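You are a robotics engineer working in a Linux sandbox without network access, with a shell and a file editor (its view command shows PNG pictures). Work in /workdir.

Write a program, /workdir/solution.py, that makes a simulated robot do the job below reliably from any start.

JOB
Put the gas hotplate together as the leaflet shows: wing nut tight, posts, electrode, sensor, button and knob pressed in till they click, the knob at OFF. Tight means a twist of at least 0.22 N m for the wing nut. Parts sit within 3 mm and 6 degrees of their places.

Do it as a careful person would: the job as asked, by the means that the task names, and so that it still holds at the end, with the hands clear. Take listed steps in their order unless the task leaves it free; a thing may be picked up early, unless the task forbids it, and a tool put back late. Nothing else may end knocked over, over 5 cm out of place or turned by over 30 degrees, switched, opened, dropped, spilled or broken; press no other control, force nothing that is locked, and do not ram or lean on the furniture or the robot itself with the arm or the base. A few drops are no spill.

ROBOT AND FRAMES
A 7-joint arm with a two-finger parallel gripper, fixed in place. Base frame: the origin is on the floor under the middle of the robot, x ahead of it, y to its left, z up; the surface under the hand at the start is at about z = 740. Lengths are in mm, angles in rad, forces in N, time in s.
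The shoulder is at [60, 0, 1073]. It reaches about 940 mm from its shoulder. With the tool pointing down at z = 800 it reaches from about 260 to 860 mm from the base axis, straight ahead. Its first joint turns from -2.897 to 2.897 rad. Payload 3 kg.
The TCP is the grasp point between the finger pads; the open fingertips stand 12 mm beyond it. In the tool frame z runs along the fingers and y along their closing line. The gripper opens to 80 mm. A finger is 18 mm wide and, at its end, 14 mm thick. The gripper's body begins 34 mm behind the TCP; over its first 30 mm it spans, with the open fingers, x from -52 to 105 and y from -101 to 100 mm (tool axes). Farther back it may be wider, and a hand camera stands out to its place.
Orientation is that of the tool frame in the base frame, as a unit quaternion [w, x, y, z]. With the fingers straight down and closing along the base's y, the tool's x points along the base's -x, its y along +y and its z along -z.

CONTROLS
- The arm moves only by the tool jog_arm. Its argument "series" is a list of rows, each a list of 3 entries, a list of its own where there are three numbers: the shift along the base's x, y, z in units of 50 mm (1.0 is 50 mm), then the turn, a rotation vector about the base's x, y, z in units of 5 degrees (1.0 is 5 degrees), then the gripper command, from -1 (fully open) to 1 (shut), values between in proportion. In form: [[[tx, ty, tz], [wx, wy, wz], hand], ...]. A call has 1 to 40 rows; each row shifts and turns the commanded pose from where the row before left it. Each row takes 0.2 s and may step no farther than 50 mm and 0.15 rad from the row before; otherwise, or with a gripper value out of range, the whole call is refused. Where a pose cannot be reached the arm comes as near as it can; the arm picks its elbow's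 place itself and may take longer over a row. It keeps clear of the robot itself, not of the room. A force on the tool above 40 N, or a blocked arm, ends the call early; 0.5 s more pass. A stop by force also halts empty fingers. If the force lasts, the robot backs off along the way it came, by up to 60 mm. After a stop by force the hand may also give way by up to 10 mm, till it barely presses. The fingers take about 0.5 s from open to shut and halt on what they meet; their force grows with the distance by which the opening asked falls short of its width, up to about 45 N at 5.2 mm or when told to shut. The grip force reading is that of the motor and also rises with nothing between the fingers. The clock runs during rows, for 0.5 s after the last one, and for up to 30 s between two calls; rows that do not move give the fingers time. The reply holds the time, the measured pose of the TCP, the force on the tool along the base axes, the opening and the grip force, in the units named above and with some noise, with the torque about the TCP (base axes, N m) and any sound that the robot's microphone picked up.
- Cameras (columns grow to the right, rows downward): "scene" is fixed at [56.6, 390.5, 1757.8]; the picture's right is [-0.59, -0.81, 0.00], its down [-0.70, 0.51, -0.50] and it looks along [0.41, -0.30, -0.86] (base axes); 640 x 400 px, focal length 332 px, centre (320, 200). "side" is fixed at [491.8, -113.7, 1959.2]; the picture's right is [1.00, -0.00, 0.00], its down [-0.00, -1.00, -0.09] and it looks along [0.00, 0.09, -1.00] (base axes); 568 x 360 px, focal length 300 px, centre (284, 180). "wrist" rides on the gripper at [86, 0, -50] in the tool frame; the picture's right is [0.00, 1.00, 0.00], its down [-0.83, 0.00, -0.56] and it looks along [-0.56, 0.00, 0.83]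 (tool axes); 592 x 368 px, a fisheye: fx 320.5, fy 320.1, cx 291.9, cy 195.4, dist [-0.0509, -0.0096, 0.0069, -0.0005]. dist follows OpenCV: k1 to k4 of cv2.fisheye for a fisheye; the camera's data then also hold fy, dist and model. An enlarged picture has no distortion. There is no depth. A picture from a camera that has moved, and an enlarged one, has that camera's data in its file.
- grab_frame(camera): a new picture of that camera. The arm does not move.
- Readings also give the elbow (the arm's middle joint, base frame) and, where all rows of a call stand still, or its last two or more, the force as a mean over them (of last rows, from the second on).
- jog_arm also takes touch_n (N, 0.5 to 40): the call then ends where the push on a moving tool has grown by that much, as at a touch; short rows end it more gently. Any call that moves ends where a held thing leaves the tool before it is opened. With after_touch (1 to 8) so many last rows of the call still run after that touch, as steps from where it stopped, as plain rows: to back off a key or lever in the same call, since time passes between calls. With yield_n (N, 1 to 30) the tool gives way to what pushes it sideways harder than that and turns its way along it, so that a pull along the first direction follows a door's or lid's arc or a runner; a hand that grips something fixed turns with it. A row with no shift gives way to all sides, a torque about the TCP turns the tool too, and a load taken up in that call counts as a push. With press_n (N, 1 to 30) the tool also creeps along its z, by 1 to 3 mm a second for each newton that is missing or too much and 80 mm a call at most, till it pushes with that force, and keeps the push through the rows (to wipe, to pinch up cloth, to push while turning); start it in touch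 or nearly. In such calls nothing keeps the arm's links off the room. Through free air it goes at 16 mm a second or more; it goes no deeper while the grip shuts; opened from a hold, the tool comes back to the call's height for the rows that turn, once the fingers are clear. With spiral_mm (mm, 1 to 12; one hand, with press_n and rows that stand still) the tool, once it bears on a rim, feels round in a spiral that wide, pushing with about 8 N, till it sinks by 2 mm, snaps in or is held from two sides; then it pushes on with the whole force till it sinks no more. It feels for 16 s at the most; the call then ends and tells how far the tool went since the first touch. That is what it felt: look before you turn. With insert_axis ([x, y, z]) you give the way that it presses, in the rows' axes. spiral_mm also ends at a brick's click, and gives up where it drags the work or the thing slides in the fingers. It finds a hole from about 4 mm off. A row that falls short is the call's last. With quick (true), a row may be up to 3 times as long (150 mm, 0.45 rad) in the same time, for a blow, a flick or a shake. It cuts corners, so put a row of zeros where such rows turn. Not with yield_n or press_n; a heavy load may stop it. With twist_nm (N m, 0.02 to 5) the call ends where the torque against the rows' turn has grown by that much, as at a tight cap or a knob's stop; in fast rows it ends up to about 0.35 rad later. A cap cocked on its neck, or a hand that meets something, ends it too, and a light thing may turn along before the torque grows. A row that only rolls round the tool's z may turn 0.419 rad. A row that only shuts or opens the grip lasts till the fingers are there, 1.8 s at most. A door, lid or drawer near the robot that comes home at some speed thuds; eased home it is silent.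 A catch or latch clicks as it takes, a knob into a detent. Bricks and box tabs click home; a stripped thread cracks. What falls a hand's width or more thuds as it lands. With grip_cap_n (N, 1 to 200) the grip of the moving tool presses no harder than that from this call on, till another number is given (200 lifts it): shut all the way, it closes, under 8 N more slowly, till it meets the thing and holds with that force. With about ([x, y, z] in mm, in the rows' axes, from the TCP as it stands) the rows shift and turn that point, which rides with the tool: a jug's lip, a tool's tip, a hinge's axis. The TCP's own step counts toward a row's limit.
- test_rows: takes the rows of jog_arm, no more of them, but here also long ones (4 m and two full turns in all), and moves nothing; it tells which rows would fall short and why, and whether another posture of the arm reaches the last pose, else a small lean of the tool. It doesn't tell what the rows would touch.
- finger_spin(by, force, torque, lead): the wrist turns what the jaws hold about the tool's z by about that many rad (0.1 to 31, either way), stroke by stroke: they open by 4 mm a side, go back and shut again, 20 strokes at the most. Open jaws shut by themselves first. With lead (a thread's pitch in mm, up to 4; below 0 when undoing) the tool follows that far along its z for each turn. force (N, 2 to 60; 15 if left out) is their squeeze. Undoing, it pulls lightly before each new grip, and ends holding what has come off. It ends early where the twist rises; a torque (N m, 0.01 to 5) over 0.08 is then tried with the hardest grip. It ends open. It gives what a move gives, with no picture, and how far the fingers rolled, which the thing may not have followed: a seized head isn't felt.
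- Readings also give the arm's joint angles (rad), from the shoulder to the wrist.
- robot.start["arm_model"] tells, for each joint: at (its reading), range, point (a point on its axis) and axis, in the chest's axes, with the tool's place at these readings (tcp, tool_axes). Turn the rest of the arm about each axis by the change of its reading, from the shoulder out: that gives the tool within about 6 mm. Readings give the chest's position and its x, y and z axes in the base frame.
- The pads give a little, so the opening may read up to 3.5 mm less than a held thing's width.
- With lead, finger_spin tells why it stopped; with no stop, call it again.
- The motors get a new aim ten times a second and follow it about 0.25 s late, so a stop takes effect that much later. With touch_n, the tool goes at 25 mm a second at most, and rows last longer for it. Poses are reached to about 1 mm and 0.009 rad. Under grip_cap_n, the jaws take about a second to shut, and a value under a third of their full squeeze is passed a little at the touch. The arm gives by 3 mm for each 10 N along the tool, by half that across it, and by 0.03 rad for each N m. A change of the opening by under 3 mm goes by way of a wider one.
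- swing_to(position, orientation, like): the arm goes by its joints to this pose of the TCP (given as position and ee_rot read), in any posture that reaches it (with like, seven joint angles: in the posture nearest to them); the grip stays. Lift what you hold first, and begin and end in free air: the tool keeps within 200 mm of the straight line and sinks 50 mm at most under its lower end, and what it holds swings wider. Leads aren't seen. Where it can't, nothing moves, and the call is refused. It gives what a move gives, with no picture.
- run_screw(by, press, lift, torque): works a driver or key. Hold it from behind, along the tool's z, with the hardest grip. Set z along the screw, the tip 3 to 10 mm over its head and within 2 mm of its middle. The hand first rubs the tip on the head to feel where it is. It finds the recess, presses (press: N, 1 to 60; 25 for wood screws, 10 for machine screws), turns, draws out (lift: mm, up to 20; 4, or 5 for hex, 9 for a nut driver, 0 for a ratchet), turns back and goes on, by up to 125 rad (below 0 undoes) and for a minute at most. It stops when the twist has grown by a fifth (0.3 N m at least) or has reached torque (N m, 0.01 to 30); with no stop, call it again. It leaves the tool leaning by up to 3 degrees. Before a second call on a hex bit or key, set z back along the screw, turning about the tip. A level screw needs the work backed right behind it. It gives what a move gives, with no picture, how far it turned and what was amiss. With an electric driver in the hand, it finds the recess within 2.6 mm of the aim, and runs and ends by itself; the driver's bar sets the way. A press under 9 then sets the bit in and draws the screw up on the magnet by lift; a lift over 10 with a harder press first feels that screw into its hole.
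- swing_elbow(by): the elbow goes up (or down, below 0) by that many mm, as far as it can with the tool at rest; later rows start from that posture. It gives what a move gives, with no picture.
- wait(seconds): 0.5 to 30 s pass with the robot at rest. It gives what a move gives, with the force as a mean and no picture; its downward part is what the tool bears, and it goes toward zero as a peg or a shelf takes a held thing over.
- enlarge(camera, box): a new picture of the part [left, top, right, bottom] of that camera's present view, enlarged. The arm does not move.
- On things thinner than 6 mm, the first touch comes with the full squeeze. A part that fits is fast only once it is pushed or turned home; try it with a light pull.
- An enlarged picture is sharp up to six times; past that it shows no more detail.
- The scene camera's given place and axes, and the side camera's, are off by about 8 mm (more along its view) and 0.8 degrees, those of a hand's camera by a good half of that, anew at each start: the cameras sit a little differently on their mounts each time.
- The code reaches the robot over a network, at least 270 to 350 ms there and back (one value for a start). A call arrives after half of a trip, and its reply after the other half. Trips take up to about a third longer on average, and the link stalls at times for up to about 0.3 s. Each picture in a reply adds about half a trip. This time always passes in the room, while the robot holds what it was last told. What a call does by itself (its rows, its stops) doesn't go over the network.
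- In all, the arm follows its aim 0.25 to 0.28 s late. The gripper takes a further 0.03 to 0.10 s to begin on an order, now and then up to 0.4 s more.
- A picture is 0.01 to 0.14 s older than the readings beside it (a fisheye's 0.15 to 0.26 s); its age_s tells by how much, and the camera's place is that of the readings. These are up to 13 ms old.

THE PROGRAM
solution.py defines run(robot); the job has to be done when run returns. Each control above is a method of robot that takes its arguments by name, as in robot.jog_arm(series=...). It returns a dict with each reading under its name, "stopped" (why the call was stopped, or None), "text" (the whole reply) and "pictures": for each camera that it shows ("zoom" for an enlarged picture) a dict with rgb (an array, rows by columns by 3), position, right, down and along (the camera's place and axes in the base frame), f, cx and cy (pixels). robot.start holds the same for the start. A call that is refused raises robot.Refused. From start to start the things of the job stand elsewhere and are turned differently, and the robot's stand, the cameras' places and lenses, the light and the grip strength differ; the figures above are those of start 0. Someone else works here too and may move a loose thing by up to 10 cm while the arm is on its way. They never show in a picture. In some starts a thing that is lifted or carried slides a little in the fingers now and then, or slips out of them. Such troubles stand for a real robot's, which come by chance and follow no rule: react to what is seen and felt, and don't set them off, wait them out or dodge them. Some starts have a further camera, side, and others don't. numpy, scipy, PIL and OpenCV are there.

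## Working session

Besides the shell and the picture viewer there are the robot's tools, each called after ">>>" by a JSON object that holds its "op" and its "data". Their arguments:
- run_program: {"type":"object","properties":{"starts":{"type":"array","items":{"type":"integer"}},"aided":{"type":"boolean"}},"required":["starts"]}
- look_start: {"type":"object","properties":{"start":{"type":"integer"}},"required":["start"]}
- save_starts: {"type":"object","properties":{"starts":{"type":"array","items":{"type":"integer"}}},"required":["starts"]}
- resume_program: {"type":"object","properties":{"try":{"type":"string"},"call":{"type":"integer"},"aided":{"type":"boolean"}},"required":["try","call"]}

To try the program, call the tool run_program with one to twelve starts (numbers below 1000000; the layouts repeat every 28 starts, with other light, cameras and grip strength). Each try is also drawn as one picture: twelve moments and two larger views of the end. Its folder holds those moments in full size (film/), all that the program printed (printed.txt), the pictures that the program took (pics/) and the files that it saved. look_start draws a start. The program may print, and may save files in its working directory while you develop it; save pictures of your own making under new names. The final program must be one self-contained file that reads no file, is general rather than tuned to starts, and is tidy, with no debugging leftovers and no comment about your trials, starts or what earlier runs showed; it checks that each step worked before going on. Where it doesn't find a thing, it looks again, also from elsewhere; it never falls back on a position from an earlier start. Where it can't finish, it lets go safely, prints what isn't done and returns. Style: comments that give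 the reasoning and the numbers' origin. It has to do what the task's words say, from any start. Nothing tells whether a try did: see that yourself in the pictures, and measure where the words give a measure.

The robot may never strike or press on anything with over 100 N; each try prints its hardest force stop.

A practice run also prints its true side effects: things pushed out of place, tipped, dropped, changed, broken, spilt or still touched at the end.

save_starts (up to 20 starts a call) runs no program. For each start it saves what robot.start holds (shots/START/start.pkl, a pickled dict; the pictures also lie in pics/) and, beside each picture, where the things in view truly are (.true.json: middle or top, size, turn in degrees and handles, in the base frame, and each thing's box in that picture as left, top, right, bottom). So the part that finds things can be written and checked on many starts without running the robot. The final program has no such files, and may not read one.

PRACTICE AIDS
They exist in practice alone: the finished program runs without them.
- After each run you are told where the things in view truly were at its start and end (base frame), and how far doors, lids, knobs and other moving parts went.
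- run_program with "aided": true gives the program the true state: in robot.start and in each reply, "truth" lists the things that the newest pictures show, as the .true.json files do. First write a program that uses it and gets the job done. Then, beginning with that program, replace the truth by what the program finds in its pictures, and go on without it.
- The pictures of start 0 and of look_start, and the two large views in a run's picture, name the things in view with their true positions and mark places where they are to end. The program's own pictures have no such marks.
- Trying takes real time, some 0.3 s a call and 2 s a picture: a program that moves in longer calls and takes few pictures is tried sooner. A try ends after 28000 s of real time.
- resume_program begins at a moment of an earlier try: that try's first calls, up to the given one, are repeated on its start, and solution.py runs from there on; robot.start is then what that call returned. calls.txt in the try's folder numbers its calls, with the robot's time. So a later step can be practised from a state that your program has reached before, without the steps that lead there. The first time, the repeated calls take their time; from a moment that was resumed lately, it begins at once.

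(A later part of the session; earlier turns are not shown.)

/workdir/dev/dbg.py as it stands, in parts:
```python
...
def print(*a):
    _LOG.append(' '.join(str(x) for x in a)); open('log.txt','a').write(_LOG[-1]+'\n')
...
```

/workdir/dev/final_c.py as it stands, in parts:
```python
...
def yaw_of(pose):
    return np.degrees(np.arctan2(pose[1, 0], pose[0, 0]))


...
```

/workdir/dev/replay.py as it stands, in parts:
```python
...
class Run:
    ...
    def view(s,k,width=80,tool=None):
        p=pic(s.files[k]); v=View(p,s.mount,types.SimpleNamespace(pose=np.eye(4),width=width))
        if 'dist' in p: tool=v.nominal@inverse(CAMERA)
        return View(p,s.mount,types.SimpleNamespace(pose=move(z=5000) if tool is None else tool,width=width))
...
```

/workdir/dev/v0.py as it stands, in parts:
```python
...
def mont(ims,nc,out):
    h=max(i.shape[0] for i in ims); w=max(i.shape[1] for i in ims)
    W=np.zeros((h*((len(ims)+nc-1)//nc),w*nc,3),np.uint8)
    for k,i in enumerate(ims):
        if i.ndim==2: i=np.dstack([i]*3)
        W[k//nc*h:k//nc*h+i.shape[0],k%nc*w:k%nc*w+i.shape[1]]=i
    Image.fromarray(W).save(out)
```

```bash
cd /workdir; cat dev/src/70_scene.py; cat runs/055_start6856/calls.txt | sed -n 25,75p | tr '\n' ';'; ls runs/055_start6856/pics | grep png | tr '\n' ' ' | cut -c1-900
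```

```text
# ---------------------------------------------------------------- where everything is

class Part:
    """One thing on the table, and what is known of it."""

    def __init__(self, kind, pose, fallen=False):
        self.kind, self.pose = kind, pose
        self.fitted = False  # it is in its place on the hotplate
        self.flat = False  # an arm that is known to lie level
        self.doubted = False
        self.put_off = 0  # how often it was too hard to get at, and others were taken first
        self.fallen = fallen  # it is somewhere near this pose, in any attitude
        self.trail = []  # places on the way that it was being carried along when it fell
        self.rough = False  # it has been found after a fall, and is known to a few mm only

    @property
    def centre(self):
        return carry(self.pose, self.kind.middle)

    @property
    def top(self):
        return self.pose @ move(z=self.kind.solid[:, 2].max())


LOOSE = ((LEAFLET, 1), (PLATE, 1), (RACK, 1), (TRAY, 1), (HUB, 1), (COVER, 1), (KNOB, 1), (BUTTON, 1), (NUT, 1),
         (ARM, 6))
LARGE = (PLATE, RACK, TRAY)  # other things may lie on these
TABLE_HALF = np.array([360.0, 618.0])  # half the table top's size, as measured in pictures
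FOUND = 0.3  # parts score 0.4 to 0.9 where they are, other things less than 0.2


class Scene:
    """Finds the things on the table and keeps track of them."""

    def __init__(self, hand, eye):
        self.hand, self.eye = hand, eye
        self.drum = self.table = None
        self.parts = []
        self.room = HeightMap()
        self.homes = {}  # where a part of each kind last stood, on the table or in the rack
        self.misses = []  # where the fingers shut on the wrong width; twice, if on nothing
        self.bumps = 0  # how often they met something unforeseen since the last survey

    def all(self, kind):
        return [part for part in self.parts if part.kind is kind]

    def loose(self, kind):
        """The loose parts of a kind, fallen ones first; the table is searched again if none is known."""
        for _ in range(2):
            if all(part.fitted for part in self.all(kind)):
                self.survey()
        if all(part.fitted for part in self.all(kind)):
            self.parts.append(Part(kind, self.homes.get(kind, self.drum), fallen=True))
        return sorted((part for part in self.all(kind) if not part.fitted),
                      key=lambda part: (not part.fallen, not part.rough))

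    def map(self, but=None, floor=TABLE):
        world = HeightMap()
        np.maximum(self.room.heights, floor, out=world.heights)
        world.add(carry(self.drum, DRUM_SOLID))
        for part in self.parts:
            if part is not but and not part.fallen:
                world.add(carry(part.pose, part.kind.solid))
        return world

    def clearing(self, part):
        """A place on the table with room all round, at a handy distance from the robot."""
        world = self.map(but=part)
        places = world.places()[::4, ::4]
        free = (places[..., 2] < TABLE + 2) & self.on_table(places, -40)
        room = ndimage.distance_transform_edt(free) * 4 * world.CELL
        merit = np.minimum(room, 130) - np.abs(length(places[..., :2]) - HANDY - 50) / 5
        return upright(*places.reshape(-1, 3)[merit.argmax()])

    def from_above(self, target):
        """Sides to look from: straight above, else ever more from the robot's side."""
        home = np.degrees(np.arctan2(-target[1], -target[0]))
        return [(home, 0), (home, 12), (home + 60, 20), (home - 60, 20), (home, 25), (home + 180, 15), (home, 40)]

    def wide_view(self, world, place, height):
        target = np.array([*place[:2], TABLE])
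        self.eye.aim(world, target + 100 * Z, height - 100, self.from_above(target),
                     yaw_of(self.drum) + np.array([0, -20, 20, -45, 45]))
        return self.eye.picture()

    def find_drum(self):
        """From high up, finds the drum, the table's edges and the leaflet, the only tall thing; returns the views."""
        unknown = HeightMap()
        unknown.heights[:] = TABLE + 260
        for x, y in ((560, 0), (480, -350), (480, 350), (650, 0)):
            self.eye.aim(unknown, (x, y, TABLE + 300), 340, [(180, 0), (180, 15)], [0])
            views = [self.eye.picture()]
            self.drum = spot_drum(views[0])
            if self.drum is not None:
                break
        else:
            raise Trouble("the drum is not to be seen")
        for y in (350, -150):
            target = carry(self.drum, (-60, y, 320))
            self.eye.aim(unknown, target, 280, self.from_above(target), [yaw_of(self.drum)])
            views.append(self.eye.picture())
        self.find_table(views[1:])
        self.parts = self.search(LEAFLET, views[1:], 1, reach=600) or self.search(LEAFLET, views[:1], 1, reach=600)
        return views

    def find_table(self, views):
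        """Past the table's far and left edges are walls, past the right one a bench."""
        edge = rectangle(-TABLE_HALF[0], TABLE_HALF[0], -TABLE_HALF[1], TABLE_HALF[1], 0, 80)
        guesses = [self.drum @ move(x, y) for x in (20, 120) for y in (-60, 60, 180)]
        self.table, support = max((fit(views, lambda eye: edge, guess, (80, 80, 0.01, 0.01, 0.01, 4),
                                       (20, 14, 9, 6, 4, 2.5), WARM) for guess in guesses), key=lambda f: f[1])
        if support < 0.25:
            raise Trouble("the table's edges are not to be seen")
        x, y, _ = np.moveaxis(carry(inverse(self.table), self.room.places()), -1, 0)
        self.room.heights[y < -TABLE_HALF[1] - 170] = TABLE + 150
        self.room.heights[(x > TABLE_HALF[0] + 10) | (y > TABLE_HALF[1] + 10)] = TABLE + 2000

    def calibrate(self, high_views):
        """Five views of the drum from all round tell both its place and how the camera sits.

        Only the high views, which have the drum off their middle, tell the drum's turn from the camera's roll.
        """
        world, centre, views = self.map(floor=TABLE + 90), carry(self.drum, (-35, 0, 45)), []
        for yaw, tilt, distance in ((-90, 25, 260), (0, 0, 330), (0, 35, 250), (90, 25, 260), (160, 0, 250)):
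            yaw += yaw_of(self.drum)
            sides = [(yaw + 180 + aside, tilt * share) for share in (1, 0.5) for aside in (0, -40, 40)]
            with suppress(Trouble):
                self.eye.aim(world, centre + 50 * Z * (tilt == 0), distance - 50 * (tilt == 0), sides,
                             yaw + np.array([0, -25, 25, -50, 50]), blind=True)
                views.append(self.eye.picture(centre, 190))
        if len(views) < 3:
            raise Trouble("the camera cannot be brought round the drum")
        self.drum, support, self.eye.mount = fit(
            views + high_views, drum_outline, self.drum, (20, 20, 0.3, 0.01, 0.01, 5),
            (12, 9, 6, 4, 2.5, 2.5, 1.5, 1, 1, 0.7), mount=self.eye.mount)
        if support < 0.5:
            raise Trouble("the drum could not be measured")

    def screened(self, view, kind):
        """The view without the tall things, which hide parts and have patterns that could pass for them."""
        view = copy(view)
        view.open = view.open.copy()
        for solid in DRUM_HULLS:
            view.hide(carry(self.drum, solid))
        for part in self.parts:
            if (part.kind is LEAFLET and kind is not LEAFLET) or (part.kind in PEGS and kind is ARM):
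                view.hide(carry(part.pose, part.kind.solid[::37]))
        return view

    def on_table(self, points, margin):
        return (np.abs(carry(inverse(self.table), points)[..., :2]) < TABLE_HALF - margin).all(-1)

    def clashes(self, part, others, ground):
        """Is it off the table, inside something, or just another thing seen once more?"""
        if not self.on_table(part.centre, 8):
            return True
        top = carry(part.pose, np.linspace(-45 * X, 45 * X, 10)) + 7 * Z
        if part.kind is ARM and np.mean(ground.headroom(top[:, None], 2) < 5) > 0.3:
            return True
        for other in others:
            x, y, _ = carry(inverse(other.pose), part.centre)
            if other.kind is ARM and part.kind is ARM:
                offset = carry(turn(Z, -yaw_of(other.pose)), part.centre - other.centre)
                if abs(offset[0]) < 60 and abs(offset[1]) < 9 and abs(other.pose[:3, 0] @ part.pose[:3, 0]) > 0.9:
                    return True
            elif other.kind is not ARM and other.kind.radius < 40 and np.hypot(x, y) < other.kind.radius + 4:
                return True
        return False

    def search(self, kind, views, wanted, centre=None, reach=270, but=None):
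        """The parts of a kind that show best in these views, leaving out those already known."""
        known = [part for part in self.parts if part is not but and not part.fallen]
        ground, found, guesses = HeightMap(), [], []
        for part in known:
            if part.kind in LARGE:
                ground.add(carry(part.pose, part.kind.solid))
        views = [self.screened(view, kind) for view in views]
        for view in views:
            middle, window = (view.pose[:3, 3], reach) if centre is None else (centre, reach + kind.radius + 10)
            guesses += kind.guesses(view, middle, window, yaw_of(self.drum))
        guesses = [Part(kind, guess) for _, guess in sorted(guesses, key=lambda g: -g[0])
                   if centre is None or length(guess[:2, 3] - centre[:2]) < reach]
        for part in [guess for guess in guesses if not self.clashes(guess, known, ground)][:14 * wanted]:
            if any(score > 0.45 and length(part.centre - other.centre) < 20 for score, other in found):
                continue
            seeing = [view for view in views if view.colours(part.centre[None])[1][0]]
            seeing.sort(key=lambda view: length(view.pose[:2, 3] - part.centre[:2]))
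            if seeing:
                part.pose, score = kind.refine(seeing[:3], part.pose)
                found.append((score, part))
        kept, least = [], FOUND - 0.1 * (kind is ARM and reach > 50)  # from afar an arm's ports may not show
        for score, part in sorted(found, key=lambda f: -f[0]):
            if score > least and len(kept) < wanted and not self.clashes(part, known + kept, ground):
                kept.append(part)
        return kept

    def survey(self):
        """Looks over the whole table, in two rows of five views, for all that is still loose."""
        world, views = self.map(floor=TABLE + 90), []
        rows = np.linspace(110 - TABLE_HALF[1], TABLE_HALF[1] - 240, 5)
        jitter = np.random.uniform(-25, 25, 2) * (len(self.parts) > 1)  # a second survey sees it from elsewhere
        for x, y in [(-230, y) for y in rows] + [(70, y) for y in rows[::-1]]:
            with suppress(Trouble):
                views.append(self.wide_view(world, carry(self.table, (x + jitter[0], y + jitter[1], 0)), 360))
        self.take_stock(views)
        self.bumps = 0

    @staticmethod
    def stays(part, views):
        pose, support = fit(views, part.kind.outline, part.pose, tint=part.kind.tint)
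        return support > 0.2 and length(carry(pose, part.kind.middle) - part.centre) < 6

    def take_stock(self, views):
        """Finds the loose things anew; a large one that does not show stays on the map as an obstacle."""
        large = [part for part in self.parts if part.kind in LARGE]
        self.parts = [part for part in self.parts if part.fitted or part.fallen or part.rough or part.kind is LEAFLET
                      or (part.kind is RACK and self.stays(part, views))]
        for kind, count in LOOSE:
            if len(self.all(kind)) < count:
                self.parts += (self.search(kind, views, count - len(self.all(kind)))
                               or [part for part in large if part.kind is kind])
            for rack in self.all(RACK) if kind is RACK else []:
                for peg, x in RACK_PLACES:
                    guess = rack.pose @ move(x)
                    views.sort(key=lambda view: length(view.pose[:2, 3] - guess[:2, 3]))
                    self.homes.setdefault(peg, guess)
                    if peg.refine(views[:2], guess)[1] > 0.1:
                        self.parts.append(Part(peg, guess))

    def close_views(self, part):
        """A view from above; for an arm, whose height is not known, one from each side."""
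        world, centre, kind = self.map(but=part), part.centre, part.kind
        if kind is not ARM:
            self.eye.aim(world, centre, 170 + 1.1 * kind.radius, self.from_above(centre))
            return [self.eye.picture(centre, kind.radius + 35)]
        views, yaw = [], yaw_of(part.pose)
        sides = [[(yaw + side + off, tilt) for off, tilt in ((0, 20), (45, 25), (-45, 25), (0, 6))]
                 + self.from_above(centre)[::-1] for side in (90, -90)]
        for choices in sides:
            taken = self.eye.aim(world, centre, 210, choices)
            sides[1][:] = [side for side in sides[1] if length(np.subtract(polar(side[1], side[0]),
                                                                           polar(taken[1], taken[0]))) > 18]
            views.append(self.eye.picture(centre, 80))
        return views

    def views_round(self, centre, distance, radius, blind):
        """Pictures from three sides that differ by 20 degrees or more."""
        world, home, views = self.map(), self.from_above(centre)[0][0], []
        sides = [(home + aside, tilt) for tilt in (26, 13) for aside in (60, -60, 180, 0, 120, -120)]
        sides[2:2] = [(home, 0)]
        sides += [(home + aside, 42) for aside in (0, 40, -40)]
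        self.hand.set_opening(80)
        with suppress(Trouble):
            for _ in range(3):
                bearing, tilt = self.eye.aim(world, centre, distance, sides, blind=blind)
                sides = [side for side in sides if length(np.subtract(polar(*side[::-1]), polar(tilt, bearing))) > 20]
                views.append(self.eye.picture(centre, radius))
        return views

    def measure(self, part):
        """Measures a part from close by; True if it stands about where it was thought to."""
        views = self.close_views(part)
        for found in self.search(part.kind, views, 1, part.centre, 20, but=part):
            part.pose, part.rough = found.pose, False
            self.homes[part.kind] = part.pose
            if part.kind is ARM:
                self.lay_flat(part, [self.screened(view, ARM) for view in views])
            return True
        return False

    def look_near(self, part):
        """Looks for a part as far round as someone may have moved it, and measures it there."""
        view, pose = self.wide_view(self.map(), part.centre, 330), part.pose
        for found in self.search(part.kind, [view], 1, part.centre, 130, but=part):
            part.pose = found.pose
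            if self.measure(part):
                return True
        part.pose = pose
        return False

    def hide_lookalikes(self, views, part):
        """Blanks what is known and could pass for this part, and places where it was grasped at in vain."""
        pale = part.kind in (POST, ELECTRODE, ARM)
        hulls = [carry(other.pose, other.kind.solid[::7]) for other in self.parts
                 if other is not part and not other.fallen and other.kind not in LARGE
                 and (not other.fitted or (pale and other.kind in (ARM, *PEGS)))]
        hulls += [carry(self.drum, piece) for piece in DRUM_EDGES if pale]
        if part.kind in (POST, ARM):
            hulls.append(carry(self.drum, column(10, 30, 41)[::7] + (*WHITE_SOCKET, 0)))
        hulls += [place + shell((-12, -12, -5), (12, 12, 5), 24) for place in self.misses
                  if np.sum(length(np.array(self.misses) - place) < 12) > 2]
        for view in views:
            for hull in hulls:
                view.hide(hull)

    def find_standing(self, arm, views):
        """An arm that slips as it is lifted from its end may stay standing on the plate."""
        plate = self.loose(PLATE)[0]
        if sum(view.colours(plate.centre[None])[1][0] for view in views) > 1:
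            for end in self.search(ARM_END, views, 2, plate.centre, 110, but=arm):
                views = self.views_round(end.centre - 30 * Z, 210, 90, False)
                fits = [ARM_END.refine(views, end.pose @ turn(Z, yaw)) for yaw in (0, 90)]
                foot, score = max(fits, key=lambda f: f[1])
                if len(views) > 1 and score > 0.4:
                    arm.pose, arm.rough, arm.flat = ARM.stood(views, foot), True, False
                    return True
        return False

    def hunt(self, part, place, seats):
        """Finds a part in any attitude near a place: first from afar, then the likeliest from close by."""
        body, ground, size = BODIES[part.kind], self.map(but=part), max(part.kind.radius - 50, 0)
        dark = np.array([self.drum[:2, 3]] + [plate.centre[:2] for plate in self.all(PLATE)])

        def look(centre, distance, reach, blind):
            views = self.views_round(centre, distance + size, reach + 60 + size, blind)
            self.hide_lookalikes(views, part)
            return views, body.find(views, ground, dark, centre, reach, seats) if len(views) > 1 else []

        looked, found = [], []
        views, likely = look(np.array([*place[:2], TABLE + 40]), 290, 120, True)
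        if part.kind is ARM and self.find_standing(part, views):
            return True
        for score, pose in likely:
            centre = carry(pose, body.middle)
            fresh = all(length(centre - other) > 25 for other in looked)
            if score > 0.2 and len(looked) < 3 and fresh and self.on_table(centre, 0):
                looked.append(centre)
                views, near = look(centre, 210, 20, False)
                found += [(*best, views) for best in near[:1]]
                if found and found[-1][0] > 0.55:
                    break
        score, pose, views = max(found, key=lambda f: f[0], default=(0, None, None))
        if score < FOUND:
            return False
        if part.kind is ARM:  # how it is rolled does not matter till it lies on the plate
            pose = ARM.levelled(pose) @ turn(X, ARM.uppermost(pose) + 180) if abs(pose[2, 0]) < 0.9 else pose
        elif tilt_of(pose) < 15 or part.kind is PLATE:
            pose = part.kind.refine(views, pose, (0.5, 0.5, 0.01, 0.01, 0.01, 5))[0]
        part.pose, part.rough, part.flat = pose, True, False
        if tilt_of(pose) < 10 and abs(pose[2, 3] - TABLE) < 3:
            self.measure(part)
        return True

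    def locate(self, kind, seats=(), order=None):
        """The next loose part of a kind, freshly measured; order ranks them, and it may have fallen into seats."""
        if self.bumps > 1:
            self.survey()
        for _ in range(4):
            part = min(self.loose(kind), key=order or (lambda part: 0))
            holes = [*seats, self.homes[kind]] if kind in PEGS and kind in self.homes else seats
            places = [part.centre, *part.trail]
            if part.fallen:  # it may have rolled anywhere
                grid = [carry(self.table, (x, y, 0)) for x in (-270, -90, 90, 270) for y in range(-540, 541, 180)]
                places += sorted(grid, key=lambda place: length(place - part.centre))
            if (not (part.fallen or part.rough) and self.measure(part)
                    or (kind is ARM or not (part.fallen or part.rough)) and self.look_near(part)
                    or any(self.hunt(part, place, holes) for place in places)):
                part.fallen, part.trail = False, []
                return part
            if part.fallen:
                raise Stuck(f"the {kind.name} is nowhere to be seen")
            if part.rough:
                part.fallen = True
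            else:
                self.survey()
        raise Trouble(f"the {kind.name} cannot be made out")

    def still_there(self, part):
        """A last look from just above the grip, since someone may have moved the part meanwhile."""
        if part.doubted or part.rough:  # it has been measured again after such a look, or would not pass one
            part.doubted = False
            return True
        view = self.eye.picture(part.centre, part.kind.radius + 25)
        if part.kind is not ARM:
            pose, support = fit([view], part.kind.outline, part.pose, tint=part.kind.tint)
        elif abs(part.pose[2, 0]) < 0.9:
            pose, support = ARM.fit_face([view], part.pose, (3, 0.3, 0.3, 0.01, 0.3, 0.3))
        else:
            return True
        sight = unit(part.centre - view.pose[:3, 3])  # along this, one picture tells little
        part.doubted = support < 0.2 or length(np.cross(carry(pose, part.kind.middle) - part.centre, sight)) > 3
        return not part.doubted

    def check_drum(self):
        """Looks down into the drum, follows it if it has shifted, and returns that view."""
        centre = carry(self.drum, (-25, 0, 60))
        self.eye.aim(self.map(), centre + 40 * Z, 250, self.from_above(centre))
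        view = self.eye.picture(centre, 175)
        drum, support = max((fit([view], drum_outline, self.drum @ turn(Z, yaw), sigmas=(14, 9, *FINE))
                             for yaw in (0, -6, 6, -12, 12)), key=lambda f: f[1])
        shift, spin = difference(drum, self.drum)
        if support > 0.4 and (length(shift) > 1.2 or length(spin) > 0.6):
            for part in self.parts:
                if part.fitted:
                    part.pose = drum @ inverse(self.drum) @ part.pose
            self.drum = drum
        return view

    def arm_seats(self):
        return np.array([self.drum @ turn(Z, bearing) @ move(63.5, 0, 56.5) for bearing in ARM_BEARINGS])

    def check_arms(self):
        """Looks whether the fitted arms lie in their seats, and whether a fallen one has landed in its own."""
        view = self.check_drum()
        for seat in self.arm_seats():
            there = [arm for arm in self.all(ARM)
                     if (arm.fitted or arm.fallen) and length(arm.centre[:2] - seat[:2, 3]) < 25]
            for arm in sorted(there, key=lambda arm: arm.fallen)[:1]:
                arm.fitted = ARM.lies_at([view], seat) or ARM.lies_at(self.close_views(Part(ARM, seat)), seat)
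                arm.pose, arm.fallen = seat, not arm.fitted

    def check_plate(self, plate):
        """Measures the plate on the posts, and the drum by its panel; returns where the plate belongs."""
        centre = carry(self.drum, (-30, 0, 100))
        self.eye.aim(self.map(), centre + 40 * Z, 300, self.from_above(centre))
        view = self.eye.picture(centre, 215)
        pose, support = fit([view], PLATE.outline, plate.pose, sigmas=(12, 9, *FINE))
        if support < 0.4:
            plate.fitted, plate.fallen = False, True
            raise Trouble("the plate does not lie on the posts")
        plate.pose, _ = fit([view], lambda eye: HANDLES, pose, (0.01, 0.01, 0.01, 0.01, 0.01, 5), tint=WARM)
        drum, support = fit([view], lambda eye: PANEL[PANEL[:, 0] < -160], self.drum, (9, 9, 0.01, 0.01, 0.01, 0.01))
        if support > 0.4:  # with both taken from one picture, an error in the camera's pose cancels out
            self.drum = drum
        return self.drum @ upright(0, 0, PLATE_SEAT, -90)

    def lay_flat(self, part, views):
        """An arm on its side or back, with only level ground under it, lies flat on that."""
        roll, world = ARM.uppermost(part.pose), self.map(but=part)
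        ground = world.under(carry(part.pose, ARM.solid[::7]))
        level = np.median(ground) + ARM.half_height(roll)
        part.flat = roll != 0 and np.ptp(ground) < 2 and abs(part.pose[2, 3] - level) < 5 and abs(part.pose[2, 0]) < 0.1
        if part.flat:
            guess = upright(*part.pose[:2, 3], level, yaw_of(part.pose)) @ turn(X, -roll)
            slack = (3, 3, 0.01, 0.01, 0.01, 3) if roll == 180 else (3, 0.01, 3, 0.01, 3, 0.01)
            part.pose = ARM.fit_face(views, guess, slack)[0]


25 39.1 s swing_to;26 39.4 s grab_frame;27 42.7 s swing_to;28 43.0 s grab_frame;29 45.0 s swing_to;30 45.3 s grab_frame;31 48.5 s swing_to;32 48.8 s grab_frame;33 50.8 s swing_to;34 51.1 s grab_frame;35 53.3 s swing_to;36 53.6 s grab_frame;37 77.4 s swing_to;38 77.7 s enlarge;39 80.7 s jog_arm;40 83.3 s swing_to;41 83.6 s enlarge;42 86.7 s jog_arm;43 88.2 s jog_arm;44 90.0 s jog_arm;45 91.5 s jog_arm;46 94.4 s swing_to;47 97.0 s jog_arm;48 102.3 s jog_arm;49 103.8 s jog_arm;50 105.8 s jog_arm;51 108.0 s swing_to;52 108.3 s enlarge;53 110.2 s jog_arm;54 112.1 s swing_to;55 112.4 s enlarge;56 115.0 s swing_to;57 115.3 s enlarge;58 117.4 s swing_to;59 117.7 s enlarge;60 122.0 s jog_arm;61 124.0 s swing_to;62 124.2 s enlarge;63 126.8 s swing_to;64 127.1 s enlarge;65 129.6 s swing_to;66 129.9 s enlarge;67 134.9 s jog_arm;68 137.4 s swing_to;69 137.7 s enlarge;70 140.2 s swing_to;71 140.5 s enlarge;72 142.6 s swing_to;73 142.9 s enlarge;74 147.3 s jog_arm;75 149.2 s swing_to;000_scene.png 000_side.png 000_wrist.png 002_wrist.png 005_wrist.png 007_wrist.png 010_zoom.png 012_zoom.png 015_zoom.png 017_zoom.png 020_zoom.png 022_wrist.png 025_wrist.png 027_wrist.png 030_wrist.png 032_wrist.png 035_wrist.png 037_wrist.png 040_wrist.png 042_wrist.png 044_wrist.png 048_zoom.png 052_zoom.png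 067_zoom.png 070_zoom.png 073_zoom.png 075_zoom.png 079_zoom.png 081_zoom.png 084_zoom.png 088_zoom.png 090_zoom.png 092_zoom.png 096_zoom.png 098_zoom.png 100_zoom.png 104_zoom.png 106_zoom.png 108_zoom.png 112_zoom.png 114_zoom.png 116_zoom.png 120_zoom.png 122_zoom.png 124_zoom.png 128_zoom.png 130_zoom.png 132_zoom.png 136_zoom.png 138_zoom.png 140_zoom.png 144_zoom.png 146_zoom.png 148_zoom.png 152_zoom.png 154_zoom.png 156_zoom.png 160_zoom.png 162_zoom.png 164_zoom.png 168_zoom.png 170_zoom.png 172_zoom.png 175_zoom.png 178_zoom.png 180_zoom.png 183_zoom.png 185_zoom.png 1
```

```bash
cd /workdir; cat dev/src/65_fallen.py; grep -n "HUB" dev/src/60_parts.py
```

```text
# ---------------------------------------------------------------- parts that have fallen

def lathe(*profile):
    """A round piece, from pairs of a radius and a height."""
    return np.array([ring(radius, z, 20) for radius, z in profile])


def slab(x0, x1, half_width, z0, z1):
    return np.array([[(x, y, z) for y in (-half_width, half_width) for z in (z0, z1)] for x in (x0, x1)], float)


def contour(pieces, eye):
    """The outline that convex pieces show together, as seen from the eye."""
    ahead = unit(pieces[0].mean(0) - eye)
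    right = unit(np.cross(ahead, (0.3, 0.5, 0.81)))

    def flat(points):
        rays = points - eye
        return np.float32(1000 * rays @ np.c_[right, np.cross(right, ahead)] / (rays @ ahead)[:, None])

    hulls = [piece[cv2.convexHull(flat(piece), returnPoints=False)[:, 0]] for piece in pieces]
    rows = []
    for hull in hulls:
        sides = np.roll(hull, -1, 0) - hull
        spans = length(flat(hull + sides) - flat(hull))
        ends = np.cumsum(spans)
        along = np.arange(2, ends[-1], 2500 / length(hull[0] - eye))  # a point every 2.5 mm
        k = np.searchsorted(ends, along)
        points = hull[k] + (1 - (ends[k] - along) / spans[k])[:, None] * sides[k]
        others = [flat(other) for other in hulls if other is not hull]
        outside = [all(cv2.pointPolygonTest(other, pixel, True) < -1.5 for other in others)
                   for pixel in flat(points).tolist()]
        rows.append(np.hstack([points, unit(sides[k])])[outside])
    return np.vstack(rows)


class Body:
    """A part as a few convex pieces, for finding it in any attitude and on any ground."""

    def __init__(self, pieces, core, thickness, tints, rests, width, holds=(16,), spin=0, bore=False):
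        self.core = np.array(core, float)  # points deep inside, which show its colour from every side
        self.middle = self.core.mean(0)
        self.pieces = [piece.reshape(-1, 3) for piece in pieces]
        ribs = [np.linspace(piece[0], piece[-1], 7)[1:-1, ::len(piece[0]) // 4] for piece in pieces]
        self.skin = np.vstack([piece[::1 + len(piece) // 30] for piece in self.pieces]
                              + [rib.reshape(-1, 3) for rib in ribs])
        self.thickness = thickness
        self.tints = tints  # further ones are for dark ground, where it stands out in other ways than on wood
        self.rests = rests  # the tilts at which it lies on level ground
        self.width, self.holds = width, holds  # the width read when it is held across its axis, and where along that
        self.spin = spin  # how it is turned about its axis when it lies
        self.bore = bore  # its ends are alike, but for a hole in the underside

    def likeness(self, views, centre, tint):
        """A function that rates sets of points by how much a thing of this size and tint stands out there."""
        maps = []
        for view in views:
            size = self.thickness * view.lens["f"] / length(centre - view.pose[:3, 3])
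            shown = np.float32(view.open)
            inner, outer = (cv2.GaussianBlur(view.hues @ tint * shown, (0, 0), share * size)
                            / (cv2.GaussianBlur(shown, (0, 0), share * size) + 1e-3) for share in (0.4, 1.6))
            maps.append(np.tanh((inner - outer) * shown / 0.25))

        def rate(points):
            batches = np.array_split(points, len(points) // 30000 + 1)
            values = np.array([np.concatenate([view.sample(image, view.project(batch)) for batch in batches])
                               for view, image in zip(views, maps)])
            return (values.mean(0) + values.min(0)).mean(1) / 2
        return rate

    def dropped(self, ground, states):
        """Poses for rows of x, y, yaw and tilt, each let down till it touches the ground."""
        poses = np.tile(np.eye(4), (len(states), 1, 1))
        angles = np.c_[states[:, 2:], np.full(len(states), self.spin)]
        poses[:, :3, :3] = Rotation.from_euler("ZYZ", angles, True).as_matrix()
        poses[:, :2, 3] = states[:, :2] - (poses[:, :3, :3] @ self.middle)[:, :2]
        skin = carry(poses, self.skin)
        poses[:, 2, 3] = (ground.under(skin) - skin[..., 2]).max(1)
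        return poses

    def likely_states(self, rate, ground, places):
        """Random states at the likeliest places, improved step by step; the best few that differ.

        Each way of resting is searched by itself, and so are all other tilts: colour alone hardly tells them apart.
        """
        def score(states):
            return rate(carry(self.dropped(ground, states), self.core))

        places = places[np.argsort((places[:, 2] < ground.under(places)) - rate(places[:, None]))[:3000], :2]
        count, likely = 6 * len(places), []
        for rest in (*self.rests, None):
            tilts = np.random.uniform(0, 90, count) if rest is None else np.full(count, rest)
            states = np.c_[np.repeat(places, 6, 0), np.random.rand(count) * 360, tilts]
            states = states[np.argsort(-score(states))[:200]]
            for spread in np.geomspace(1, 0.15, 20):
                noise = np.random.normal(0, spread, (7, *states.shape)) * (5, 5, 15, 10 * (rest is None))
                noise[0] = 0
                scores = score((states + noise).reshape(-1, 4)).reshape(7, -1)
                states = states + noise[scores.argmax(0), np.arange(len(states))]
            states = states[np.argsort(-scores.max(0))]
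            axes, picks = self.dropped(ground, states)[:, :3, 2], []
            for k, state in enumerate(states):
                if all(length(state[:2] - states[j, :2]) > 12 or axes[k] @ axes[j] < 0.8 for j in picks):
                    picks.append(k)
            likely += list(states[picks[:5]])
            if rest in (90, None) and self.thickness < 20:  # the core does not tell the ends apart
                likely += list(states[picks[:4]] * (1, 1, 1, -1) + (0, 0, 180, 180))
            if rest in (90, 95) and np.ptp(self.core, axis=0).max() < 2 * self.thickness:  # nor a stubby part's heading
                likely += [states[0] + (0, 0, yaw, 0) for yaw in range(30, 360, 30)]
        return np.array(likely)

    def settle(self, views, guess, slack, tint):
        """Fits the outline from a guess. Any long edge matches one flank, so the worse flank counts most."""
        frame = move(*carry(guess, self.middle))
        pieces = [carry(inverse(frame) @ guess, piece) for piece in self.pieces]
        sigmas = np.geomspace(5 + self.thickness / 8, 0.7, 6 + int(self.thickness / 25))
        fitted, support = fit(views, partial(contour, pieces), frame, slack, sigmas, tint)
        along = guess[:3, :3] @ (self.core[-1] - self.core[0])

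        def flank(side, eye):
            rows = contour(pieces, eye)
            return rows[side * rows[:, 3:] @ along > 0]

        worse = min(fit(views, partial(flank, side), fitted, [0.01] * 6, [1], tint)[1] for side in (1, -1))
        return fitted @ inverse(frame) @ guess, (support + 2 * worse) / 3

    def right_way_up(self, views, pose):
        """The pose or its reverse: whichever has the underside where a dark hole shows."""
        def darkness(pose):
            facing = [view for view in views if unit(carry(inverse(pose), view.pose[:3, 3]))[2] < -0.1]
            if not facing:
                return 0.15  # a hole gives 0.3 or more, a closed end next to nothing
            rim, middle = (mean_shade(facing, carry(pose, ring(radius, 0)), BRIGHT) for radius in (7, 2))
            return rim - middle

        return max(pose, pose @ move(*2 * self.middle) @ turn(X, 180), key=darkness)

    def find(self, views, ground, dark, centre, reach, seats):
        """Scores and poses near centre, the best first; it may also have dropped into one of the seats.

        dark holds the middles of the drum and the plate, where the further tints are tried as well.
        """
        places = np.random.uniform((*centre[:2] - reach, TABLE + 4), (*centre[:2] + reach, TABLE + 110), (200000, 3))
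        found = []
        on_dark = places[length(places[:, None, :2] - dark).min(1) < 125]
        for tint, zone in zip(self.tints, (places, on_dark, on_dark)):
            if len(zone) < 3000:
                break
            rate = self.likeness(views, centre, tint)
            states = self.likely_states(rate, ground, zone)
            guesses = [(pose, 1.0, (6, 6, 0.2, 0.3, 0.3, 15)) if tilt in self.rests
                       else (pose, 0.8, (6, 6, 3, 6, 6, 15))
                       for pose, tilt in zip(self.dropped(ground, states), states[:, 3])]
            guesses += [(move(z=up) @ seat, 1.15, (2, 2, 3, 3, 3, 15)) for seat in seats for up in (1, 7)
                        if length((carry(seat, self.middle) - centre)[:2]) < reach]
            for guess, prior, slack in guesses:
                pose, support = self.settle(views, guess, slack, tint)
                pose = self.right_way_up(views, pose) if self.bore else pose
                found.append((prior * support * np.clip(rate(carry(pose, self.core)[None])[0] / 0.3, 0, 1), pose))
        return sorted(found, key=lambda f: -f[0])


# The sizes are those of the standing parts; the tilts at rest follow from their shapes.
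BODIES = {
    POST: Body([lathe((4, 10), (4, 22)), lathe((7.8, 22), (7.8, 79), (5, 86))],
               np.linspace(26 * Z, 82 * Z, 10), 7.8, (STEEL, 2 * BRIGHT), (90,), 15.6, (65, 50)),
    ELECTRODE: Body([lathe((3, 8), (3, 22)), lathe((6.3, 22), (6.3, 51), (3.5, 54)), lathe((1.2, 54), (1.2, 63))],
                    np.linspace(25 * Z, 51 * Z, 8), 6.3, [GREY / 2 + BRIGHT], (90,), 12.0, (48, 40)),
    SENSOR: Body([lathe((2.3, 8), (2.3, 22)), lathe((5.7, 22), (5.7, 44), (3, 47))],
                 np.linspace(24 * Z, 44 * Z, 8), 5.7, [RED], (90,), 10.8, (43, 37)),
    BUTTON: Body([lathe((9, 0), (9, 15.5))], ring(4, 7.75, 6), 9, [RED], (0, 90, 180), 18.0, bore=True),
    KNOB: Body([lathe((18, 0), (18, 6)), lathe((16, 6), (16, 19), (15, 21.5))], ring(9, 10, 8), 17, (DARK, GREY),
               (0, 95, 180), 35.8),
    NUT: Body([lathe((9, 0), (9, 10)), slab(8, 19.5, 2, 4, 18), slab(-19.5, -8, 2, 4, 18)],
              [(side * x, side * y, z) for side in (1, -1)
               for x, y, z in ((16, 0, 13), (12, 0, 9), (6, 0, 5), (0, 6, 5))],
              5, [BRASS], (0, 90, 129), 38.0, spin=90),
    HUB: Body([lathe((29.3, 0), (29.3, 27.5))], ring(17, 14, 10), 25, (DARK, GREY), (0, 90), 58.3),
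    COVER: Body([lathe((28.8, 0), (28.8, 10.5))], ring(17, 6, 10), 25, (DARK, GREY), (0,), 57.3),
    ARM: Body([slab(-48.5, 48.5, 6.5, -5.5, 5.5)], np.linspace(-44 * X, 44 * X, 12), 7,
              (STEEL, 2 * BRIGHT, 2 * WARM), (0, 90), 12.4),  # a steep one mirrors the brown room
    PLATE: Body([lathe((133, 0), (140, 6), (140, 14)), slab(140, 207, 12, 6, 24), slab(-207, -140, 12, 6, 24)],
                ring(105, 14, 16), 100, [DARK], (0,), 22.0)}


77:HUB_HOLES = around(circle(21, 0, 27.5, 5, 8), 6)
78:HUB = Kind("hub", column(29.5, 0, 28), circle(0, 0, 27.5, 29, 40), GREY,
80:           details=(np.vstack([HUB_HOLES, polygon([(*polar(11.5, 30 + 60 * k), 27.5) for k in range(6)], 4)]), None))
```

```bash
cd /workdir; cat > /tmp/h.py <<'E'
exec(open('/workdir/dev/replay.py').read())
R=Run('/workdir/runs/055_start6856'); print(R.drum[:3,3],yaw_of(R.drum)); 
pickle.dump((R.drum,R.mount),open('/tmp/r6856.pkl','wb'))
ks=[k for k in R.files if 37<k<75]; print(ks)
mont([R.view(k).rgb for k in ks],4,scale=.7)
E
python3 /tmp/h.py; sed -n 1,125p dev/src/60_parts.py
```

```text
[ 406.8 -463.8  739.7] -45.16753409866525
[38, 41, 52, 55, 57, 59, 62, 64, 66, 69, 71, 73]
# ---------------------------------------------------------------- the parts
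# A part's frame lies on the table under its middle, as the part stands at the start.

class Kind:
    """What a part that stands upright looks like, and the room that it takes."""

    def __init__(self, name, solid, shape, tint, marks, outline=None, details=None, guess_turns=(0,), faint=False):
        self.name = name
        self.solid = solid  # points on its surface
        self.shape = shape  # a level outline to search for
        self.tint = tint
        self.marks = marks  # tint, points with more of it, points with less, least contrast, turns to try
        self.outline = outline or (lambda eye: shape)
        self.details = details  # an outline and its tint, which fix the turn exactly
        self.guess_turns = guess_turns
        self.faint = faint  # its outline melts into its shadow, so the details have to place it as well
        self.radius = length(solid[:, :2]).max()
        self.middle = np.array([0, 0, shape[0, 2]])

    def guesses(self, view, centre, reach, heading):
        cell = 2.0 if self.radius < 60 else 4.0
        return spot(view, self.shape, self.tint, heading + np.array(self.guess_turns), centre, reach, cell)

    def refine(self, views, guess, slack=FLAT):
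        """The pose near a guess, and a score that is over 0.3 or so if this part is there."""
        pose, support = fit(views, self.outline, guess, slack, tint=self.tint)
        tint, more, less, least, turns = self.marks
        poses = np.array([pose @ turn(Z, yaw) for yaw in turns])
        contrasts = mean_shade(views, carry(poses, more), tint) - mean_shade(views, carry(poses, less), tint)
        contrasts = np.nan_to_num(contrasts)
        pose = poses[contrasts.argmax()]
        if self.details:
            slack = (2, 2, 0.01, 0.01, 0.01, 10) if self.faint else (0.3, 0.3, 0.01, 0.01, 0.01, 5)
            pose, sharp = fit(views, lambda eye: self.details[0], pose, slack,
                              FINE[2 if self.radius > 100 or self.faint else 3:], self.details[1])
            support = (support + sharp) / 2 if self.faint else support
        return pose, support * np.clip(contrasts.max() / least, 0, 1) ** 2


def mean_shade(views, points, tint):
    """The mean tint of each set of points over all views that show them (nan: none does)."""
    shown = [view.colours(points) for view in views]
    count = sum(seen.sum(-1) for _, seen in shown)
    return sum((hues @ tint * seen).sum(-1) for hues, seen in shown) / np.where(count > 0, count, np.nan)


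def ring(radius, z, count=12):
    return circle(0, 0, z, radius, count)[:, :3]


def around(outline, count):
    return np.vstack([placed(turn(Z, 360 / count * k), outline) for k in range(count)])


def block_silhouette(half_length, half_width, height):
    """A block on the table: the foot of each side that faces the eye, the top of the others."""
    def outline(eye):
        top, foot = (rectangle(-half_length, half_length, -half_width, half_width, z, 14) for z in (height, 0))
        facing = np.cross(top[:, 3:], eye - top[:, :3])[:, 2] < 0
        return np.where(facing[:, None], foot, top)
    return outline


def knob_outline(eye):
    """The skirt's edge and the top's, each where it stands out beyond the other."""
    discs = (17.9, 2), (15.1, 21)
    parts = []
    for (radius, z), (other_radius, other_z) in zip(discs, discs[::-1]):
        rim = circle(0, 0, z, radius, 30)
        there = rim[:, :3] + (eye - rim[:, :3]) * (other_z - z) / (eye[2] - z)
        parts.append(rim[length(there[:, :2]) > other_radius + 0.5])
    return np.vstack(parts)


# Cast iron is greyer than the wood. The hub is told from the cover by its six dark holes, the nut's
# turn by its brass wings, and the knob's by its white pointer.
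HUB_HOLES = around(circle(21, 0, 27.5, 5, 8), 6)
HUB = Kind("hub", column(29.5, 0, 28), circle(0, 0, 27.5, 29, 40), GREY,
           (-BRIGHT, around(circle(21, 0, 27.5, 2, 4), 6)[:, :3], ring(21, 27.5, 6), 0.25, range(0, 60, 3)),
           details=(np.vstack([HUB_HOLES, polygon([(*polar(11.5, 30 + 60 * k), 27.5) for k in range(6)], 4)]), None))
COVER = Kind("cover", column(29, 0, 11), circle(0, 0, 10.3, 28.6, 40), GREY,
             (DARK, ring(18, 11), ring(42, 0), 0.25, [0]), details=(circle(0, 0, 10.6, 5.3, 12), None))
NUT_OUTLINE = around(np.vstack([circle(0, 0, 8, 9, 8, 30, 150), segment((11, -2, 15), (18, -2, 15), 4),
                                segment((18, 2, 15), (11, 2, 15), 4)]), 2)
NUT = Kind("wing nut", np.vstack([column(9, 0, 10), shell((-20, -2, 5), (20, 2, 19), 1.4)]),
           circle(0, 0, 8, 9.5, 24), BRASS,
           (BRASS, around(segment((12, 0, 15), (18, 0, 15), 4), 2)[:, :3], ring(17, 5), 0.2, range(0, 180, 3)),
           details=(np.vstack([NUT_OUTLINE, circle(0, 0, 10, 4.2, 12)]), None))
BUTTON = Kind("button", column(9, 0, 16), circle(0, 0, 10, 10, 24), RED,
              (RED, ring(4, 16), ring(22, 0), 0.35, [0]), lambda eye: silhouette(eye, 9, 0, 15.5))
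KNOB = Kind("knob", np.vstack([column(18, 0, 5), column(15, 0, 22)]), circle(0, 0, 18, 16, 30), DARK,
            (BRIGHT, segment((4, 0, 22), (12, 0, 22), 5)[:, :3], ring(8, 22), 0.4, range(0, 360, 2)),
            knob_outline, (rectangle(1.5, 13.5, -1.2, 1.2, 22.2, 6), BRIGHT), faint=True)
# Pegs stand 12 or 14 mm deep in their rack, whose top is 22 mm above the table.
POST = Kind("post", column(8, 10, 86), circle(0, 0, 85, 6, 20), GREY,
            (GREY, ring(2.5, 86, 6), ring(20, 22), 0.2, [0]), lambda eye: silhouette(eye, 7.6, 60, 83, False),
            (circle(0, 0, 86, 5, 16), None))
ELECTRODE = Kind("electrode", np.vstack([column(6.3, 8, 54), column(1.5, 54, 63)]),
                 circle(0, 0, 45, 6.5, 20), STEEL, (STEEL, ring(3.5, 48, 6), ring(20, 22), 0.4, [0]),
                 lambda eye: silhouette(eye, 6.3, 22, 51))
SENSOR = Kind("sensor", np.vstack([column(5.7, 8, 50), column(2, 50, 64)]),
              circle(0, 0, 40, 6, 20), RED, (RED, ring(4, 40, 6), ring(20, 22), 0.15, [0]),
              lambda eye: silhouette(eye, 5.7, 22, 45))
PEGS = (POST, ELECTRODE, SENSOR)
RACK_PLACES = ((SENSOR, -90), (ELECTRODE, -45), (POST, 0), (POST, 45), (POST, 90))
# Rack and tray are of a warmer wood than the table. The pale pegs and the lit rails show which way round they lie.
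RACK = Kind("rack", shell((-116, -25, 21), (116, 25, 22), 1.4), rectangle(-116, 116, -26, 26, 17, 30), WARM,
            (GREY, np.array([(-45, 0, 45), (0, 0, 85), (45, 0, 85), (90, 0, 85)]),
             np.array([(-90, 0, 38), (-110, 0, 22), (-70, 0, 22)]), 0.35, (0, 180)),
            block_silhouette(115, 25, 22), guess_turns=range(0, 180, 4))
RAILS = [((-133, y - 5, 21), (133, y + 5, 22)) for y in (-40.4, 18)]
TRAY = Kind("tray", np.vstack([shell(*box, 1.4) for box in RAILS + [((-137, -60, 7), (137, 60, 8))]]),
            rectangle(-137, 137, -60, 60, 7, 30), WARM,
            (BRIGHT, np.vstack([shell((-120, y, 22), (120, y, 22), 10) for y in (-40.4, 18)]),
             np.vstack([shell((-120, y, 8), (120, y, 8), 10) for y in (-50, -30, 8, 28)]), 0.08, (0, 180)),
            block_silhouette(136.5, 59.5, 8), guess_turns=range(0, 180, 4))
PLATE_TOP, PLATE_SEAT = 14.0, 92.0  # its thickness, and how far it is raised when on the posts
HANDLES = around(rectangle(151.5, 207.5, -12.4, 12.4, 20, 6), 2)
PLATE = Kind("plate", np.vstack([column(140.5, 13, PLATE_TOP)] + [
                 shell((x - 34, -12, 23), (x + 34, 12, 24), 1.4) for x in (-174, 174)]),
             circle(0, 0, 10, 140.2, 120), DARK,
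             (WARM, around(rectangle(158, 202, -10, 10, 22), 2)[:, :3],
              around(rectangle(158, 214, -19, 19, 10), 2)[:, :3], 0.1, range(180)),
             details=(HANDLES, WARM))
# The leaflet leans back from its foot: an A3 sheet, 0.56 mm back for each mm up.
```

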